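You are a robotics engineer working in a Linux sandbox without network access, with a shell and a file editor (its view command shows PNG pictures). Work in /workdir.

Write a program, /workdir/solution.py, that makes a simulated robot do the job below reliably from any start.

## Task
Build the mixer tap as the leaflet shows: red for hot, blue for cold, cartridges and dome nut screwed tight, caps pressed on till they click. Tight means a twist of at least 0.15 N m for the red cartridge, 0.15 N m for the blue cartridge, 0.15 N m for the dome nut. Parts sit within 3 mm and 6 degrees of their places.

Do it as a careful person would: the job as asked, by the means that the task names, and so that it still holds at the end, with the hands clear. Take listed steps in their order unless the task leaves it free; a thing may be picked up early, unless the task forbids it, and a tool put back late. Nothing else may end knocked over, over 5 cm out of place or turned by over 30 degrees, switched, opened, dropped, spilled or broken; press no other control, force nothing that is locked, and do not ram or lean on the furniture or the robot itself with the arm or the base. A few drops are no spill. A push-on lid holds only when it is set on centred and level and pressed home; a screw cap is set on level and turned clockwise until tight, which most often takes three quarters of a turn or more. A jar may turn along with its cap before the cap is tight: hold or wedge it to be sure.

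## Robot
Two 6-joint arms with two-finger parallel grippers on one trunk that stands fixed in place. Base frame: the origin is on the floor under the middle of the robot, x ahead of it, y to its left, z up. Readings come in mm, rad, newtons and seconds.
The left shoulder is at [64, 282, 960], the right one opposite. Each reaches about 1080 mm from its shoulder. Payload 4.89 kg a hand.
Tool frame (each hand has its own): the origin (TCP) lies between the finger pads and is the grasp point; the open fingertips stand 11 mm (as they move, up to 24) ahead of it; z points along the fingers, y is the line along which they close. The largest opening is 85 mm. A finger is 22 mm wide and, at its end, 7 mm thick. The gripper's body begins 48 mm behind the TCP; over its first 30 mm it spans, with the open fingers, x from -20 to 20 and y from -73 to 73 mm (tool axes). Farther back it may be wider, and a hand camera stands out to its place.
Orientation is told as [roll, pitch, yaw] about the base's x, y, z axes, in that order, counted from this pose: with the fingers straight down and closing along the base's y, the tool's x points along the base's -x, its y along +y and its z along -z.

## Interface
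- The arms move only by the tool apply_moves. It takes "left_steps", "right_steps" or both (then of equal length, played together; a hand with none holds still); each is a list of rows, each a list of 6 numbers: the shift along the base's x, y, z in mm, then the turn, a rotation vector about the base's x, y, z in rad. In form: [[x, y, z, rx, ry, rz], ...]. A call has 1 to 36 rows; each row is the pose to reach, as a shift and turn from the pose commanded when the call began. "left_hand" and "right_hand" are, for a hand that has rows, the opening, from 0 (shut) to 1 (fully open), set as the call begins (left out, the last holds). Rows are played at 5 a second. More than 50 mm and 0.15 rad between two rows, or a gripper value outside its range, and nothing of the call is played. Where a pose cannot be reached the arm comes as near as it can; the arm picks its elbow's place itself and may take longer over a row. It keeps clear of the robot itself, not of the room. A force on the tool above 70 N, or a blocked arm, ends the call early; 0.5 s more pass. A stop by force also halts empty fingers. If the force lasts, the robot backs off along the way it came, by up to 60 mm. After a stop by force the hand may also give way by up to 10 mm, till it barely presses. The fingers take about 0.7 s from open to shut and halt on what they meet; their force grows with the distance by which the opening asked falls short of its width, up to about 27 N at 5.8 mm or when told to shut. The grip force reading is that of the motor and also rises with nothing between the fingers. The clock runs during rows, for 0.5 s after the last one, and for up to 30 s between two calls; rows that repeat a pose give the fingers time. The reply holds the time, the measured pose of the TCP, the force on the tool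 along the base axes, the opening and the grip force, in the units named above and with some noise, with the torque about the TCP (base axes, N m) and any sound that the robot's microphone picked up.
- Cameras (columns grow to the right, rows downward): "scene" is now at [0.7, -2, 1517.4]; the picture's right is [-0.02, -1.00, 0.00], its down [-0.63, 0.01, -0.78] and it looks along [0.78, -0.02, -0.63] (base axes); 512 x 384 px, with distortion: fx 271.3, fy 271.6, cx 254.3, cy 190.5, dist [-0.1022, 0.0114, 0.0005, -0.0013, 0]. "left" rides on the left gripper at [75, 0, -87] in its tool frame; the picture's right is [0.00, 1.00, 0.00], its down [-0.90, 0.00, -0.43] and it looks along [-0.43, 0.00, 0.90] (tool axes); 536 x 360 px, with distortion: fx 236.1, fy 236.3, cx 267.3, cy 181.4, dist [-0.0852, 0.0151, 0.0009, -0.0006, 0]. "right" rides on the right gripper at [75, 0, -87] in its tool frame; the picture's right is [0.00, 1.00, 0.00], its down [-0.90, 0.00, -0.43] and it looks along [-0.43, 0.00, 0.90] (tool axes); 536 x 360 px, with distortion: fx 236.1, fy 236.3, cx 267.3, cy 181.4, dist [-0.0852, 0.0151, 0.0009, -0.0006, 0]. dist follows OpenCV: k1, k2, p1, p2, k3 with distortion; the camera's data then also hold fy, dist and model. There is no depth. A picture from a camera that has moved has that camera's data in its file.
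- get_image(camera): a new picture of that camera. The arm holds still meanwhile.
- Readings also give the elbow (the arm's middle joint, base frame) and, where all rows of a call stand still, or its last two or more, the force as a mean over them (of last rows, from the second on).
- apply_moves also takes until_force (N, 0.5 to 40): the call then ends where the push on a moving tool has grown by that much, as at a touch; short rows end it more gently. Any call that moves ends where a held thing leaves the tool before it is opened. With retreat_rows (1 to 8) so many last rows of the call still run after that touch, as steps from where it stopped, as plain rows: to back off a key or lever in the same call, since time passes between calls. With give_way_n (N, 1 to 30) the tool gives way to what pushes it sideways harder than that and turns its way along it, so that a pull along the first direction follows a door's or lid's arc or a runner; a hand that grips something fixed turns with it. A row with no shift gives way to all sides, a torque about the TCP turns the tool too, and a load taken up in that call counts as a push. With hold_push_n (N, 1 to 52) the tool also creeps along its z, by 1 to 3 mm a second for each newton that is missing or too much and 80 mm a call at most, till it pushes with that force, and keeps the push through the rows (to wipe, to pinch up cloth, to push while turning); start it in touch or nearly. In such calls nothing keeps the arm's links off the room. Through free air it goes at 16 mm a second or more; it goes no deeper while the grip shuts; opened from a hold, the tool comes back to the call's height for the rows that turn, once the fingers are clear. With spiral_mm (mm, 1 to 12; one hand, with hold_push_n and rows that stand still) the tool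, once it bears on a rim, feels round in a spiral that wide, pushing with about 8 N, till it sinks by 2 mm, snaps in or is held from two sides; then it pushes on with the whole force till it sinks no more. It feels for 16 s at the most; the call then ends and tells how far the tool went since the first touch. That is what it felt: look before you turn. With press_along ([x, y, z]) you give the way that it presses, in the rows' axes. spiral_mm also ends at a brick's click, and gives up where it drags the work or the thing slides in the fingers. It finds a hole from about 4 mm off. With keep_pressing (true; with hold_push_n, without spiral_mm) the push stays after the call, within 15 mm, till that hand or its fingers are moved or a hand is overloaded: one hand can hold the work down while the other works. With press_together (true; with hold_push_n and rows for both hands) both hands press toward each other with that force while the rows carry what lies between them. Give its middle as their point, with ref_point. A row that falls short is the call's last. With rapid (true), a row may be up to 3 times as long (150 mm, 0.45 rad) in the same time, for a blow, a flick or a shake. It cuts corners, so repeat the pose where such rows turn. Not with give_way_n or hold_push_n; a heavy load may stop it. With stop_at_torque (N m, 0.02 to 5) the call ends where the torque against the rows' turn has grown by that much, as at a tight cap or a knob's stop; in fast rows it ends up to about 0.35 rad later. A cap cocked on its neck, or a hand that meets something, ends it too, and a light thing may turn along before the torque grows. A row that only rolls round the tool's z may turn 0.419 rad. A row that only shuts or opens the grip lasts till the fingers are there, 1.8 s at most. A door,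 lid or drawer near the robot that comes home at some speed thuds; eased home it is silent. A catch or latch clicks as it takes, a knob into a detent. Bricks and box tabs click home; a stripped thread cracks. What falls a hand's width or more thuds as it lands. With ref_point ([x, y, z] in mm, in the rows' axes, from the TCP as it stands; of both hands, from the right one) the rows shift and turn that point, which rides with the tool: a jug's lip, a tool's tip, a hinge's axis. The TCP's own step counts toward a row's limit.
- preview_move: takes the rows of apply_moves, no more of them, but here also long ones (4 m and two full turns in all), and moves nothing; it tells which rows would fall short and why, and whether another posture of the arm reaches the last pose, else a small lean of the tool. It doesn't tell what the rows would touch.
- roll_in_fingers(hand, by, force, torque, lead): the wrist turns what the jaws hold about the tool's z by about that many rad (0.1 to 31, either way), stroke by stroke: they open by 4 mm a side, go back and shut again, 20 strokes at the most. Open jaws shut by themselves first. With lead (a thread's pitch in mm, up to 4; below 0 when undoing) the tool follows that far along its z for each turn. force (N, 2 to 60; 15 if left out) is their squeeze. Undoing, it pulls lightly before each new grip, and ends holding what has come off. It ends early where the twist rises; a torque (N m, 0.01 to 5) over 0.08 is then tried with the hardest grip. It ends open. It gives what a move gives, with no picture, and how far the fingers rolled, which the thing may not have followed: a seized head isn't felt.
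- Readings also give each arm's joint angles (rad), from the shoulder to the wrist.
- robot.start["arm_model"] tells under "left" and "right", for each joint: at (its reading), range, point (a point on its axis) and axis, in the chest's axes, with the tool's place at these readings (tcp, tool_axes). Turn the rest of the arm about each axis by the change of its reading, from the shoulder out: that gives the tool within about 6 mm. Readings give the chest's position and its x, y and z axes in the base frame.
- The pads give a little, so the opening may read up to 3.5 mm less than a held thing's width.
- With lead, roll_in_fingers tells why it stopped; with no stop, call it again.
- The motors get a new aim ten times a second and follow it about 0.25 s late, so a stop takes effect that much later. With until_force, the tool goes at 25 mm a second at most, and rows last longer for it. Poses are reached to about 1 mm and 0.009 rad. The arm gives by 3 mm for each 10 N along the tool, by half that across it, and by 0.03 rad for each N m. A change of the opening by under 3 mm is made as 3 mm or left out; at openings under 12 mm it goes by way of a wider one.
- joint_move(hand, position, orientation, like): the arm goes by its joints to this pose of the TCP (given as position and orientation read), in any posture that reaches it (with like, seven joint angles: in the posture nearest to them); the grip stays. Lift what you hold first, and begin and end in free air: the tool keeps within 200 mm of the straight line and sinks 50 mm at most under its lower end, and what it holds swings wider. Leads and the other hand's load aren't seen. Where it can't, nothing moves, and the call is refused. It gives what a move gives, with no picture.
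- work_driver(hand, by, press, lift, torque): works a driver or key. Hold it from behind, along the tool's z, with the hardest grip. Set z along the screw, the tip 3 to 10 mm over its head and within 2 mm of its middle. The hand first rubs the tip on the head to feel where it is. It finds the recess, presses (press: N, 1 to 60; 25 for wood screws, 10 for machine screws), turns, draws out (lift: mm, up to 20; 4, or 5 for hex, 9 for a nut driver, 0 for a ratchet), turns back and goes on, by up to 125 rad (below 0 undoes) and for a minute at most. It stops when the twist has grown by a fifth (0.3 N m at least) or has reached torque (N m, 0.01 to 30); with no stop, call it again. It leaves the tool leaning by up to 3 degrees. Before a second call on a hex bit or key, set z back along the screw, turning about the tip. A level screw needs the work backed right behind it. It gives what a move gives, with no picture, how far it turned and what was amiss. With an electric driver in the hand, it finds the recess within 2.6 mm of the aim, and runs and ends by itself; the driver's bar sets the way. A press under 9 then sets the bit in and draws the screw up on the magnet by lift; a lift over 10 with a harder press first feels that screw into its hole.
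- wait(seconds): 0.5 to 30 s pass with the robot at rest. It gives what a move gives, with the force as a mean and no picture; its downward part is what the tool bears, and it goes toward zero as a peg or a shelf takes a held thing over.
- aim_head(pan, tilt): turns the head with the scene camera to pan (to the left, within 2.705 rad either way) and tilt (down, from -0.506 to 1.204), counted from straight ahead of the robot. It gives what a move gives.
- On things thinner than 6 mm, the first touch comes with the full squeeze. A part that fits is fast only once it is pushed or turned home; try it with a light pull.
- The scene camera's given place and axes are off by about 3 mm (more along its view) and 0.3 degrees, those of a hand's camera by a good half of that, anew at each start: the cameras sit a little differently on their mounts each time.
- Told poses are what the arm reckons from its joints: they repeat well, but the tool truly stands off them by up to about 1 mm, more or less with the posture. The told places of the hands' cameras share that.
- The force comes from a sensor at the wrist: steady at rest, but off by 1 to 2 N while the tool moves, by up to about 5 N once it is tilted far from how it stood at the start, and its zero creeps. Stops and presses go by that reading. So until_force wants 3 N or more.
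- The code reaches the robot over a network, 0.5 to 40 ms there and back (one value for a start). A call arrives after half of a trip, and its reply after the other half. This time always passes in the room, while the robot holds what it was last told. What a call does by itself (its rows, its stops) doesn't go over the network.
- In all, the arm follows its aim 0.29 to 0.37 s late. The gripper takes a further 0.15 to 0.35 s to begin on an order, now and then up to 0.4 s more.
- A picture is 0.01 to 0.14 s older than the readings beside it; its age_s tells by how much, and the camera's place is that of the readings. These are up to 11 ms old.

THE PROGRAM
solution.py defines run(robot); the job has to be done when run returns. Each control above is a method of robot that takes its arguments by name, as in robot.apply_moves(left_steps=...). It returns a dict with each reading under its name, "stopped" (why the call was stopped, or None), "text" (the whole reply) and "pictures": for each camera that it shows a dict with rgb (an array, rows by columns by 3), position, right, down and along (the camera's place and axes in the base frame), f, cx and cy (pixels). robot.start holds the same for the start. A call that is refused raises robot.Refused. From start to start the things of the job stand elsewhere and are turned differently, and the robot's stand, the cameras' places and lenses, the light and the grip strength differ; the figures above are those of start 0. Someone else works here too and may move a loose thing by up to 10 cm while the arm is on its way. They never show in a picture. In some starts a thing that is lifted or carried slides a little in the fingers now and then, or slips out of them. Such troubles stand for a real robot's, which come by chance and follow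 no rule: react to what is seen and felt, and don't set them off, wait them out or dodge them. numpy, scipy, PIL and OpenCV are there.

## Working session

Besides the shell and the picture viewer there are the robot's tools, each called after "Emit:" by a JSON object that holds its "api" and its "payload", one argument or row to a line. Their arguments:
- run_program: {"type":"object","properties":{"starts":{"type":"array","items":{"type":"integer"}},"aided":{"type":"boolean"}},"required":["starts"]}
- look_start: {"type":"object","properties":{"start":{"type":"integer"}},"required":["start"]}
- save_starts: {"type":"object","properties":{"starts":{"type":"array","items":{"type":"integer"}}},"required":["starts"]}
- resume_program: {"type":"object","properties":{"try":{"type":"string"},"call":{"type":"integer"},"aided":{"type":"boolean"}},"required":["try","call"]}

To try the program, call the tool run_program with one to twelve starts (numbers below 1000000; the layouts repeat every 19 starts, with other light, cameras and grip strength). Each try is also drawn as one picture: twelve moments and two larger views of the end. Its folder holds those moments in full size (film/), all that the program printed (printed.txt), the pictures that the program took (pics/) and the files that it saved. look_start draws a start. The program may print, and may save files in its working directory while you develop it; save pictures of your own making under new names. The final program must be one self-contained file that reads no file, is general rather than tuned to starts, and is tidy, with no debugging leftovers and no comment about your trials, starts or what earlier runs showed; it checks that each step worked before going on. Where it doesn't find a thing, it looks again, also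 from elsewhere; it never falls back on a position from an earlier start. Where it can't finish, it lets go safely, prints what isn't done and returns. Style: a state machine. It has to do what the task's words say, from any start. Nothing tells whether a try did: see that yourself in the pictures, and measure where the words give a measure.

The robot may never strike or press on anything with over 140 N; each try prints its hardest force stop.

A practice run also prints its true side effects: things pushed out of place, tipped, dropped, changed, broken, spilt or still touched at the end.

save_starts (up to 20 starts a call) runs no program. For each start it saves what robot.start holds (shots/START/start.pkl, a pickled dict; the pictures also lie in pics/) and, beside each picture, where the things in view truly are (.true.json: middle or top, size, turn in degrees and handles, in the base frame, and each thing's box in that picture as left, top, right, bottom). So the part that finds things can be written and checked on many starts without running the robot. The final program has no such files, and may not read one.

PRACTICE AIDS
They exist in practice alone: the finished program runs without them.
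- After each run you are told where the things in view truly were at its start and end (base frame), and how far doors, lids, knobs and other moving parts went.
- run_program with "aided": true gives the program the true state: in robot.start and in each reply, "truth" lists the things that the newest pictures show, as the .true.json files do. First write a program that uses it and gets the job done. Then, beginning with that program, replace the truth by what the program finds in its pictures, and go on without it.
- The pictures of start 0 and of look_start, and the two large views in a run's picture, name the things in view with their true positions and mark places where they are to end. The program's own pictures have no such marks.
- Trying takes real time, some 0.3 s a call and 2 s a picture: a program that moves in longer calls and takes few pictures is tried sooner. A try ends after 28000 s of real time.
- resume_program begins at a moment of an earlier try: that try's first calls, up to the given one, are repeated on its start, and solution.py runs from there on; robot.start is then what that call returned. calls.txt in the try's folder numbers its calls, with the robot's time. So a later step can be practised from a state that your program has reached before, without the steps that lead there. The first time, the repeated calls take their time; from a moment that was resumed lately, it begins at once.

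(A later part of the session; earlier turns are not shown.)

Emit:
{"api": "run_program", "payload": {
  "starts": [2,28,13,0,1,3,4,5,7,14],
  "aided": true
}}

```text
start 2: the program ran to its end; ended at 2279 s after 941 calls; force stops 0; side effects: none; picture: runs/040_start2/film.png
truly, at the start (base frame, mm): mixer body middle [676.0, -74.0, 912.0], turned -175.0 degrees; rubber seal middle [616.0, -236.0, 868.0], turned 179.0 degrees; chrome cover middle [637.0, 281.0, 878.0], turned -180.0 degrees; tap handle middle [727.0, 282.0, 875.0], turned -180.0 degrees; glide ring middle [675.0, -243.0, 874.0], turned 179.0 degrees; rubber seal middle [614.0, -291.0, 868.0], turned 179.0 degrees; chrome cover middle [638.0, 121.0, 878.0], turned -180.0 degrees; tap handle middle [728.0, 122.0, 875.0], turned -180.0 degrees; glide ring middle [674.0, -313.0, 874.0], turned 179.0 degrees; swivel spout middle [733.0, -343.0, 899.0], turned 179.0 degrees; red cartridge middle [727.0, 202.0, 897.0], turned -180.0 degrees; red handle cap middle [611.0, -406.0, 870.0], turned 179.0 degrees; blue cartridge middle [637.0, 201.0, 897.0], turned -180.0 degrees; blue handle cap middle [613.0, -351.0, 870.0], turned 179.0 degrees; dome nut middle [672.0, -383.0, 875.0], turned 179.0 degrees; green tray middle [682.0, 201.0, 866.0], turned -90.0 degrees
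truly, at the end (base frame, mm): mixer body middle [672.0, -75.0, 912.0], turned -175.0 degrees; chrome cover middle [600.0, -116.0, 924.0], turned 150.0 degrees; tap handle middle [750.0, -103.0, 949.0], turned 142.0 degrees; glide ring middle [676.0, -110.0, 909.0], turned -179.0 degrees; chrome cover middle [751.0, -103.0, 924.0], turned 169.0 degrees; tap handle middle [601.0, -116.0, 949.0], turned 140.0 degrees; glide ring middle [675.0, -110.0, 950.0], turned -155.0 degrees; swivel spout middle [669.0, -44.0, 944.0], turned -175.0 degrees; red handle cap middle [750.0, -103.0, 967.0], turned 144.0 degrees; blue handle cap middle [601.0, -116.0, 967.0], turned -145.0 degrees; dome nut middle [675.0, -110.0, 964.0], turned -147.0 degrees; kitchen scale middle [700.0, 430.0, 869.0], turned -90.0 degrees; teal tray middle [678.0, -323.0, 881.0], turned -91.0 degrees; potato middle [660.0, 640.0, 886.0], turned 180.0 degrees; green tray middle [682.0, 201.0, 866.0], turned -90.0 degrees
truly, parts that move: kitchen scale tare button slides from 0 (shut) to 2 (open) mm: -0 at the start, -0 to -0 on the way, -0 at the end; kettle switch turns from 0 (shut) to 14 (open) degrees: 0 at the start, 0 to 0 on the way, 0 at the end; top drawer slides from 0 (shut) to 515 (open) mm: -0 at the start, -0 to -0 on the way, -0 at the end

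start 28: the program ran to its end; ended at 1591 s after 684 calls; force stops 0; side effects: none; picture: runs/040_start28/film.png
truly, at the start (base frame, mm): mixer body middle [707.0, 18.0, 912.0], turned -88.0 degrees; rubber seal middle [624.0, -148.0, 868.0], turned 179.0 degrees; chrome cover middle [634.0, 366.0, 878.0], turned 179.0 degrees; tap handle middle [724.0, 365.0, 875.0], turned 179.0 degrees; glide ring middle [684.0, -154.0, 874.0], turned 179.0 degrees; rubber seal middle [623.0, -203.0, 868.0], turned 179.0 degrees; chrome cover middle [632.0, 206.0, 878.0], turned 179.0 degrees; tap handle middle [722.0, 205.0, 875.0], turned 179.0 degrees; glide ring middle [683.0, -224.0, 874.0], turned 179.0 degrees; swivel spout middle [742.0, -254.0, 899.0], turned 179.0 degrees; red cartridge middle [723.0, 285.0, 897.0], turned 179.0 degrees; red handle cap middle [621.0, -318.0, 870.0], turned 179.0 degrees; blue cartridge middle [633.0, 286.0, 897.0], turned 179.0 degrees; blue handle cap middle [622.0, -263.0, 870.0], turned 179.0 degrees; dome nut middle [682.0, -294.0, 875.0], turned 179.0 degrees; green tray middle [678.0, 285.0, 866.0], turned -91.0 degrees
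truly, at the end (base frame, mm): mixer body middle [707.0, 18.0, 912.0], turned -88.0 degrees; chrome cover middle [740.0, 94.0, 924.0], turned 139.0 degrees; tap handle middle [740.0, 94.0, 949.0], turned -178.0 degrees; glide ring middle [742.0, 19.0, 909.0], turned -145.0 degrees; chrome cover middle [745.0, -57.0, 924.0], turned 160.0 degrees; tap handle middle [744.0, -57.0, 949.0], turned 137.0 degrees; glide ring middle [742.0, 19.0, 950.0], turned -173.0 degrees; swivel spout middle [675.0, 17.0, 944.0], turned -89.0 degrees; red handle cap middle [740.0, 94.0, 967.0], turned -151.0 degrees; blue handle cap middle [744.0, -56.0, 967.0], turned -162.0 degrees; dome nut middle [742.0, 19.0, 964.0], turned -154.0 degrees; green tray middle [678.0, 285.0, 866.0], turned -91.0 degrees; kitchen scale middle [700.0, 530.0, 869.0], turned -90.0 degrees; teal tray middle [688.0, -234.0, 881.0], turned -91.0 degrees
truly, parts that move: kitchen scale tare button slides from 0 (shut) to 2 (open) mm: -0 at the start, -0 to -0 on the way, -0 at the end

start 13: the program ran to its end; ended at 1588 s after 683 calls; force stops 0; side effects: none; picture: runs/040_start13/film.png
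truly, at the start (base frame, mm): mixer body middle [812.0, -28.0, 912.0], turned -93.0 degrees; rubber seal middle [725.0, -195.0, 868.0], turned 180.0 degrees; chrome cover middle [732.0, 306.0, 878.0], turned 180.0 degrees; tap handle middle [822.0, 306.0, 875.0], turned 180.0 degrees; glide ring middle [785.0, -200.0, 874.0], turned 180.0 degrees; rubber seal middle [725.0, -250.0, 868.0], turned 180.0 degrees; chrome cover middle [732.0, 146.0, 878.0], turned 180.0 degrees; tap handle middle [822.0, 146.0, 875.0], turned 180.0 degrees; glide ring middle [785.0, -270.0, 874.0], turned 180.0 degrees; swivel spout middle [845.0, -299.0, 899.0], turned 180.0 degrees; red cartridge middle [822.0, 226.0, 897.0], turned 180.0 degrees; red handle cap middle [725.0, -365.0, 870.0], turned 180.0 degrees; blue cartridge middle [732.0, 226.0, 897.0], turned 180.0 degrees; blue handle cap middle [725.0, -310.0, 870.0], turned 180.0 degrees; dome nut middle [785.0, -340.0, 875.0], turned 180.0 degrees; kitchen scale tare button middle [714.0, 425.0, 879.0], slid to -0.0 (shut 0.0, open 2.0)
truly, at the end (base frame, mm): mixer body middle [812.0, -28.0, 912.0], turned -93.0 degrees; chrome cover middle [843.0, -106.0, 924.0], turned 130.0 degrees; tap handle middle [851.0, 44.0, 949.0], turned 177.0 degrees; glide ring middle [847.0, -30.0, 909.0], turned -141.0 degrees; chrome cover middle [851.0, 44.0, 924.0], turned 160.0 degrees; tap handle middle [843.0, -105.0, 949.0], turned 131.0 degrees; glide ring middle [847.0, -30.0, 950.0], turned -170.0 degrees; swivel spout middle [780.0, -26.0, 944.0], turned -94.0 degrees; red cartridge middle [851.0, 45.0, 936.0], turned 174.0 degrees; red handle cap middle [851.0, 45.0, 967.0], turned -148.0 degrees; dome nut middle [847.0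, -30.0, 964.0], turned -158.0 degrees; kitchen scale middle [800.0, 480.0, 869.0], turned -90.0 degrees; teal tray middle [790.0, -280.0, 881.0], turned -90.0 degrees
truly, parts that move: kitchen scale tare button slides from 0 (shut) to 2 (open) mm: -0 at the start, -0 to -0 on the way, -0 at the end; top drawer slides from 0 (shut) to 515 (open) mm: -0 at the start, -0 to -0 on the way, -0 at the end

start 0: the program ran to its end; ended at 2347 s after 1077 calls; force stops 0; side effects: none; picture: runs/040_start0/film.png
truly, at the start (base frame, mm): mixer body middle [787.0, -81.0, 912.0], turned -3.0 degrees; rubber seal middle [724.0, -235.0, 868.0], turned 180.0 degrees; chrome cover middle [745.0, 270.0, 878.0], turned 180.0 degrees; tap handle middle [835.0, 270.0, 875.0], turned 180.0 degrees; glide ring middle [784.0, -240.0, 874.0], turned 180.0 degrees; rubber seal middle [723.0, -290.0, 868.0], turned 180.0 degrees; chrome cover middle [745.0, 110.0, 878.0], turned 180.0 degrees; tap handle middle [835.0, 110.0, 875.0], turned 180.0 degrees; glide ring middle [783.0, -310.0, 874.0], turned 180.0 degrees; swivel spout middle [843.0, -339.0, 899.0], turned 180.0 degrees; red cartridge middle [835.0, 190.0, 897.0], turned 180.0 degrees; red handle cap middle [723.0, -405.0, 870.0], turned 180.0 degrees; blue cartridge middle [745.0, 190.0, 897.0], turned 180.0 degrees; blue handle cap middle [723.0, -350.0, 870.0], turned 180.0 degrees; dome nut middle [783.0, -380.0, 875.0], turned 180.0 degrees; kitchen scale tare button middle [714.0, 375.0, 879.0], slid to -0.0 (shut 0.0, open 2.0)
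truly, at the end (base frame, mm): mixer body middle [787.0, -81.0, 912.0], turned -3.0 degrees; chrome cover middle [865.0, -50.0, 924.0], turned 153.0 degrees; tap handle middle [714.0, -42.0, 949.0], turned 132.0 degrees; glide ring middle [789.0, -46.0, 950.0], turned 139.0 degrees; chrome cover middle [714.0, -41.0, 924.0], turned 170.0 degrees; tap handle middle [864.0, -50.0, 949.0], turned 140.0 degrees; glide ring middle [788.0, -46.0, 909.0], turned -159.0 degrees; swivel spout middle [786.0, -113.0, 944.0], turned -3.0 degrees; red handle cap middle [714.0, -42.0, 967.0], turned -146.0 degrees; dome nut middle [781.0, -175.0, 871.0], turned -122.0 degrees; kitchen scale tare button middle [714.0, 375.0, 879.0], slid to -0.0 (shut 0.0, open 2.0); kitchen scale middle [800.0, 430.0, 869.0], turned -90.0 degrees; teal tray middle [790.0, -322.0, 881.0], turned -91.0 degrees; potato middle [760.0, 640.0, 886.0], turned 180.0 degrees
truly, parts that move: kitchen scale tare button slides from 0 (shut) to 2 (open) mm: -0 at the start, -0 to -0 on the way, -0 at the end; top drawer slides from 0 (shut) to 515 (open) mm: -0 at the start, -0 to -0 on the way, -0 at the end

start 1: the program ran to its end; ended at 1440 s after 599 calls; force stops 0; side effects: none; picture: runs/040_start1/film.png
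truly, at the start (base frame, mm): mixer body middle [756.0, -18.0, 912.0], turned -95.0 degrees; rubber seal middle [675.0, -195.0, 868.0], turned 180.0 degrees; chrome cover middle [695.0, 320.0, 878.0], turned -180.0 degrees; tap handle middle [785.0, 320.0, 875.0], turned -180.0 degrees; glide ring middle [735.0, -200.0, 874.0], turned -180.0 degrees; rubber seal middle [675.0, -250.0, 868.0], turned 180.0 degrees; chrome cover middle [695.0, 160.0, 878.0], turned -180.0 degrees; tap handle middle [785.0, 160.0, 875.0], turned -180.0 degrees; glide ring middle [735.0, -270.0, 874.0], turned -180.0 degrees; swivel spout middle [795.0, -299.0, 899.0], turned 180.0 degrees; red cartridge middle [785.0, 240.0, 897.0], turned 180.0 degrees; red handle cap middle [675.0, -365.0, 870.0], turned -180.0 degrees; blue cartridge middle [695.0, 240.0, 897.0], turned 180.0 degrees; blue handle cap middle [675.0, -310.0, 870.0], turned 180.0 degrees; dome nut middle [735.0, -340.0, 875.0], turned -180.0 degrees; kitchen scale tare button middle [664.0, 425.0, 879.0], slid to -0.0 (shut 0.0, open 2.0)
truly, at the end (base frame, mm): mixer body middle [756.0, -17.0, 912.0], turned -96.0 degrees; chrome cover middle [799.0, 54.0, 924.0], turned 140.0 degrees; tap handle middle [799.0, 54.0, 949.0], turned 174.0 degrees; glide ring middle [791.0, -21.0, 950.0], turned 179.0 degrees; chrome cover middle [784.0, -96.0, 924.0], turned 173.0 degrees; tap handle middle [784.0, -95.0, 949.0], turned 164.0 degrees; glide ring middle [792.0, -21.0, 909.0], turned 179.0 degrees; swivel spout middle [725.0, -13.0, 944.0], turned -96.0 degrees; red handle cap middle [799.0, 54.0, 967.0], turned -145.0 degrees; blue cartridge middle [784.0, -95.0, 936.0], turned -176.0 degrees; blue handle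 cap middle [784.0, -95.0, 967.0], turned -170.0 degrees; dome nut middle [791.0, -21.0, 964.0], turned -153.0 degrees; kitchen scale middle [750.0, 480.0, 869.0], turned -90.0 degrees; teal tray middle [740.0, -280.0, 881.0], turned -90.0 degrees; green tray middle [740.0, 240.0, 866.0], turned -90.0 degrees; potato middle [710.0, 690.0, 886.0], turned -180.0 degrees
truly, parts that move: kitchen scale tare button slides from 0 (shut) to 2 (open) mm: -0 at the start, -0 to -0 on the way, -0 at the end; kettle lid turns from 0 (shut) to 82 (open) degrees: -0 at the start, -0 to -0 on the way, -0 at the end; kettle switch turns from 0 (shut) to 14 (open) degrees: 0 at the start, 0 to 0 on the way, 0 at the end; top drawer slides from 0 (shut) to 515 (open) mm: -0 at the start, -0 to -0 on the way, -0 at the end

start 3: the program ran to its end; ended at 1493 s after 635 calls; force stops 0; side effects: none; picture: runs/040_start3/film.png
truly, at the start (base frame, mm): mixer body middle [756.0, 78.0, 912.0], turned -88.0 degrees; rubber seal middle [673.0, -98.0, 868.0], turned 178.0 degrees; chrome cover middle [688.0, 411.0, 878.0], turned -179.0 degrees; tap handle middle [778.0, 414.0, 875.0], turned -179.0 degrees; glide ring middle [733.0, -105.0, 874.0], turned 178.0 degrees; rubber seal middle [671.0, -153.0, 868.0], turned 178.0 degrees; chrome cover middle [692.0, 252.0, 878.0], turned -179.0 degrees; tap handle middle [782.0, 254.0, 875.0], turned -179.0 degrees; glide ring middle [730.0, -175.0, 874.0], turned 178.0 degrees; swivel spout middle [789.0, -207.0, 899.0], turned 178.0 degrees; red cartridge middle [780.0, 334.0, 897.0], turned -179.0 degrees; red handle cap middle [666.0, -268.0, 870.0], turned 178.0 degrees; blue cartridge middle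 [690.0, 332.0, 897.0], turned -179.0 degrees; blue handle cap middle [668.0, -213.0, 870.0], turned 178.0 degrees; dome nut middle [727.0, -245.0, 875.0], turned 178.0 degrees; teal tray middle [735.0, -186.0, 881.0], turned -92.0 degrees
truly, at the end (base frame, mm): mixer body middle [756.0, 77.0, 912.0], turned -88.0 degrees; chrome cover middle [794.0, 4.0, 924.0], turned 105.0 degrees; tap handle middle [788.0, 154.0, 949.0], turned -168.0 degrees; glide ring middle [791.0, 78.0, 909.0], turned 148.0 degrees; chrome cover middle [788.0, 155.0, 924.0], turned 150.0 degrees; tap handle middle [793.0, 3.0, 949.0], turned 137.0 degrees; glide ring middle [791.0, 79.0, 950.0], turned -178.0 degrees; swivel spout middle [724.0, 77.0, 944.0], turned -88.0 degrees; red handle cap middle [788.0, 154.0, 967.0], turned -145.0 degrees; blue handle cap middle [793.0, 4.0, 967.0], turned -156.0 degrees; dome nut middle [791.0, 79.0, 964.0], turned -150.0 degrees; green tray middle [735.0, 333.0, 866.0], turned -89.0 degrees; kitchen scale middle [750.0, 580.0, 869.0], turned -90.0 degrees; teal tray middle [735.0, -186.0, 881.0], turned -92.0 degrees
truly, parts that move: kitchen scale tare button slides from 0 (shut) to 2 (open) mm: -0 at the start, -0 to -0 on the way, -0 at the end

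start 4: the program ran to its end; ended at 1440 s after 614 calls; force stops 0; side effects: none; picture: runs/040_start4/film.png
truly, at the start (base frame, mm): mixer body middle [751.0, -113.0, 912.0], turned -92.0 degrees; rubber seal middle [670.0, -308.0, 868.0], turned 178.0 degrees; chrome cover middle [695.0, 220.0, 878.0], turned -180.0 degrees; tap handle middle [785.0, 220.0, 875.0], turned -180.0 degrees; glide ring middle [730.0, -315.0, 874.0], turned 178.0 degrees; rubber seal middle [669.0, -363.0, 868.0], turned 178.0 degrees; chrome cover middle [695.0, 60.0, 878.0], turned -180.0 degrees; tap handle middle [785.0, 60.0, 875.0], turned -180.0 degrees; glide ring middle [728.0, -385.0, 874.0], turned 178.0 degrees; swivel spout middle [787.0, -416.0, 899.0], turned 178.0 degrees; red cartridge middle [785.0, 140.0, 897.0], turned 180.0 degrees; red handle cap middle [665.0, -478.0, 870.0], turned 178.0 degrees; blue cartridge middle [695.0, 140.0, 897.0], turned 180.0 degrees; blue handle cap middle [667.0, -423.0, 870.0], turned 178.0 degrees; dome nut middle [726.0, -455.0, 875.0], turned 178.0 degrees; kitchen scale tare button middle [664.0, 325.0, 879.0], slid to -0.0 (shut 0.0, open 2.0)
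truly, at the end (base frame, mm): mixer body middle [750.0, -112.0, 912.0], turned -91.0 degrees; chrome cover middle [784.0, -189.0, 924.0], turned 160.0 degrees; tap handle middle [784.0, -188.0, 949.0], turned 132.0 degrees; glide ring middle [786.0, -113.0, 909.0], turned -133.0 degrees; chrome cover middle [787.0, -37.0, 924.0], turned 170.0 degrees; tap handle middle [786.0, -37.0, 949.0], turned 178.0 degrees; swivel spout middle [719.0, -112.0, 944.0], turned -91.0 degrees; red cartridge middle [786.0, -38.0, 936.0], turned -164.0 degrees; red handle cap middle [786.0, -38.0, 967.0], turned -145.0 degrees; blue cartridge middle [784.0, -188.0, 936.0], turned 172.0 degrees; dome nut middle [785.0, -113.0, 964.0], turned -158.0 degrees; teal tray middle [733.0, -396.0, 881.0], turned -92.0 degrees; potato middle [710.0, 590.0, 886.0], turned -180.0 degrees; kitchen scale middle [750.0, 380.0, 869.0], turned -90.0 degrees
truly, parts that move: kitchen scale tare button slides from 0 (shut) to 2 (open) mm: -0 at the start, -0 to -0 on the way, -0 at the end; top drawer slides from 0 (shut) to 515 (open) mm: -0 at the start, -0 to -0 on the way, -0 at the end

start 5: the program ran to its end; ended at 1389 s after 591 calls; force stops 0; side effects: none; picture: runs/040_start5/film.png
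truly, at the start (base frame, mm): mixer body middle [722.0, -67.0, 912.0], turned -88.0 degrees; rubber seal middle [666.0, -258.0, 868.0], turned -179.0 degrees; chrome cover middle [695.0, 270.0, 878.0], turned 180.0 degrees; tap handle middle [785.0, 270.0, 875.0], turned 180.0 degrees; glide ring middle [727.0, -262.0, 874.0], turned -179.0 degrees; rubber seal middle [667.0, -313.0, 868.0], turned -179.0 degrees; chrome cover middle [695.0, 110.0, 878.0], turned 180.0 degrees; tap handle middle [785.0, 110.0, 875.0], turned 180.0 degrees; glide ring middle [728.0, -332.0, 874.0], turned -179.0 degrees; swivel spout middle [788.0, -360.0, 899.0], turned -179.0 degrees; red cartridge middle [785.0, 190.0, 897.0], turned 180.0 degrees; red handle cap middle [669.0, -428.0, 870.0], turned -179.0 degrees; blue cartridge middle [695.0, 190.0, 897.0], turned 180.0 degrees; blue handle cap middle [668.0, -373.0, 870.0], turned -179.0 degrees; dome nut middle [729.0, -402.0, 875.0], turned -179.0 degrees; kitchen scale tare button middle [664.0, 375.0, 879.0], slid to -0.0 (shut 0.0, open 2.0)
truly, at the end (base frame, mm): mixer body middle [722.0, -67.0, 912.0], turned -88.0 degrees; chrome cover middle [761.0, -142.0, 924.0], turned 140.0 degrees; tap handle middle [754.0, 9.0, 949.0], turned 136.0 degrees; glide ring middle [758.0, -66.0, 909.0], turned -124.0 degrees; chrome cover middle [754.0, 9.0, 924.0], turned 180.0 degrees; tap handle middle [761.0, -141.0, 949.0], turned -176.0 degrees; glide ring middle [758.0, -66.0, 950.0], turned -159.0 degrees; swivel spout middle [691.0, -69.0, 944.0], turned -88.0 degrees; red cartridge middle [754.0, 9.0, 936.0], turned -165.0 degrees; red handle cap middle [754.0, 9.0, 967.0], turned -145.0 degrees; blue cartridge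 middle [761.0, -141.0, 936.0], turned 166.0 degrees; blue handle cap middle [761.0, -141.0, 967.0], turned -155.0 degrees; dome nut middle [757.0, -66.0, 964.0], turned -137.0 degrees; kitchen scale middle [750.0, 430.0, 869.0], turned -90.0 degrees; teal tray middle [733.0, -342.0, 881.0], turned -89.0 degrees; potato middle [710.0, 640.0, 886.0], turned 180.0 degrees
truly, parts that move: kitchen scale tare button slides from 0 (shut) to 2 (open) mm: -0 at the start, -0 to -0 on the way, -0 at the end

start 7: the program ran to its end; ended at 1207 s after 518 calls; force stops 0; side effects: none; picture: runs/040_start7/film.png
truly, at the start (base frame, mm): mixer body middle [656.0, -205.0, 912.0], turned 2.0 degrees; rubber seal middle [625.0, -345.0, 868.0], turned 180.0 degrees; chrome cover middle [645.0, 170.0, 878.0], turned 180.0 degrees; tap handle middle [735.0, 170.0, 875.0], turned 180.0 degrees; glide ring middle [685.0, -350.0, 874.0], turned 180.0 degrees; rubber seal middle [625.0, -400.0, 868.0], turned 180.0 degrees; chrome cover middle [645.0, 10.0, 878.0], turned 180.0 degrees; tap handle middle [735.0, 10.0, 875.0], turned 180.0 degrees; glide ring middle [685.0, -420.0, 874.0], turned 180.0 degrees; swivel spout middle [745.0, -449.0, 899.0], turned 180.0 degrees; red cartridge middle [735.0, 90.0, 897.0], turned 180.0 degrees; red handle cap middle [625.0, -515.0, 870.0], turned 180.0 degrees; blue cartridge middle [645.0, 90.0, 897.0], turned 180.0 degrees; blue handle cap middle [625.0, -460.0, 870.0], turned 180.0 degrees; dome nut middle [685.0, -490.0, 875.0], turned 180.0 degrees; green tray middle [690.0, 90.0, 866.0], turned -90.0 degrees
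truly, at the end (base frame, mm): mixer body middle [656.0, -206.0, 912.0], turned 2.0 degrees; chrome cover middle [728.0, -168.0, 924.0], turned 130.0 degrees; tap handle middle [729.0, -168.0, 949.0], turned 137.0 degrees; glide ring middle [654.0, -170.0, 909.0], turned -170.0 degrees; chrome cover middle [580.0, -173.0, 924.0], turned 160.0 degrees; tap handle middle [579.0, -173.0, 949.0], turned 138.0 degrees; glide ring middle [654.0, -171.0, 950.0], turned -88.0 degrees; swivel spout middle [657.0, -237.0, 944.0], turned 2.0 degrees; red cartridge middle [579.0, -174.0, 936.0], turned 169.0 degrees; red handle cap middle [579.0, -174.0, 967.0], turned -153.0 degrees; blue cartridge middle [729.0, -168.0, 936.0], turned 166.0 degrees; blue handle cap middle [729.0, -168.0, 967.0], turned -154.0 degrees; dome nut middle [654.0, -171.0, 964.0], turned -154.0 degrees; potato middle [660.0, 540.0, 886.0], turned 180.0 degrees; teal tray middle [690.0, -430.0, 881.0], turned -90.0 degrees; kitchen scale middle [700.0, 330.0, 869.0], turned -90.0 degrees
truly, parts that move: kitchen scale tare button slides from 0 (shut) to 2 (open) mm: -0 at the start, -0 to -0 on the way, -0 at the end

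start 14: the program ran to its end; ended at 1202 s after 530 calls; force stops 0; side effects: none; picture: runs/040_start14/film.png
truly, at the start (base frame, mm): mixer body middle [798.0, 35.0, 912.0], turned -92.0 degrees; rubber seal middle [725.0, -138.0, 868.0], turned 180.0 degrees; chrome cover middle [745.0, 370.0, 878.0], turned -180.0 degrees; tap handle middle [835.0, 370.0, 875.0], turned -180.0 degrees; glide ring middle [785.0, -143.0, 874.0], turned 180.0 degrees; rubber seal middle [724.0, -193.0, 868.0], turned 180.0 degrees; chrome cover middle [745.0, 210.0, 878.0], turned -180.0 degrees; tap handle middle [835.0, 210.0, 875.0], turned -180.0 degrees; glide ring middle [784.0, -213.0, 874.0], turned 180.0 degrees; swivel spout middle [844.0, -242.0, 899.0], turned 180.0 degrees; red cartridge middle [835.0, 290.0, 897.0], turned 180.0 degrees; red handle cap middle [724.0, -308.0, 870.0], turned 180.0 degrees; blue cartridge middle [745.0, 290.0, 897.0], turned 180.0 degrees; blue handle cap middle [724.0, -253.0, 870.0], turned 180.0 degrees; dome nut middle [784.0, -283.0, 875.0], turned 180.0 degrees; kitchen scale tare button middle [714.0, 475.0, 879.0], slid to -0.0 (shut 0.0, open 2.0)
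truly, at the end (base frame, mm): mixer body middle [798.0, 35.0, 912.0], turned -92.0 degrees; chrome cover middle [836.0, 110.0, 924.0], turned 140.0 degrees; tap handle middle [836.0, 109.0, 949.0], turned 179.0 degrees; glide ring middle [834.0, 34.0, 909.0], turned -137.0 degrees; chrome cover middle [831.0, -41.0, 924.0], turned 170.0 degrees; tap handle middle [831.0, -41.0, 949.0], turned 176.0 degrees; glide ring middle [833.0, 34.0, 950.0], turned 180.0 degrees; swivel spout middle [767.0, 37.0, 944.0], turned -93.0 degrees; red handle cap middle [836.0, 109.0, 967.0], turned -151.0 degrees; blue handle cap middle [831.0, -41.0, 967.0], turned -161.0 degrees; dome nut middle [833.0, 34.0, 964.0], turned -171.0 degrees; kitchen scale middle [800.0, 530.0, 869.0], turned -90.0 degrees; green tray middle [790.0, 290.0, 866.0], turned -90.0 degrees
truly, parts that move: kitchen scale tare button slides from 0 (shut) to 2 (open) mm: -0 at the start, -0 to -0 on the way, -0 at the end
```

```bash
cd /workdir; cp -r src src_v9; ls runs | tail -30; grep -E "^#" runs/040_start1/log.txt | head -150
```

```text
038_start0
038_start1
038_start13
038_start14
038_start15
038_start2
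038_start28
038_start3
038_start4
038_start5
038_start7
038_start8
039_start0
039_start1
039_start13
039_start2
039_start28
039_start3
039_start4
039_start5
040_start0
040_start1
040_start13
040_start14
040_start2
040_start28
040_start3
040_start4
040_start5
040_start7
#    DROP blue cartridge in lower at [-0. -0. 55.] z103
# Step 4, blue cartridge: it was let slip
# Step 4, blue cartridge: it stands 4 mm too high
#    DONE blue cartridge 2 ([0.0, -1.0, 0.0], 0)
#    DROP swivel spout in carry at [  1. -59.  75.] z126
# Step 12, swivel spout: it was let slip
# Step 12, swivel spout: it is not on the tap
# Step 12, swivel spout: it is found out of its place
# Step 12, swivel spout: it is found out of its place
#    DONE swivel spout 4 ([-66.0, 6.0, 15.0], 2)
# The tap is built.
```

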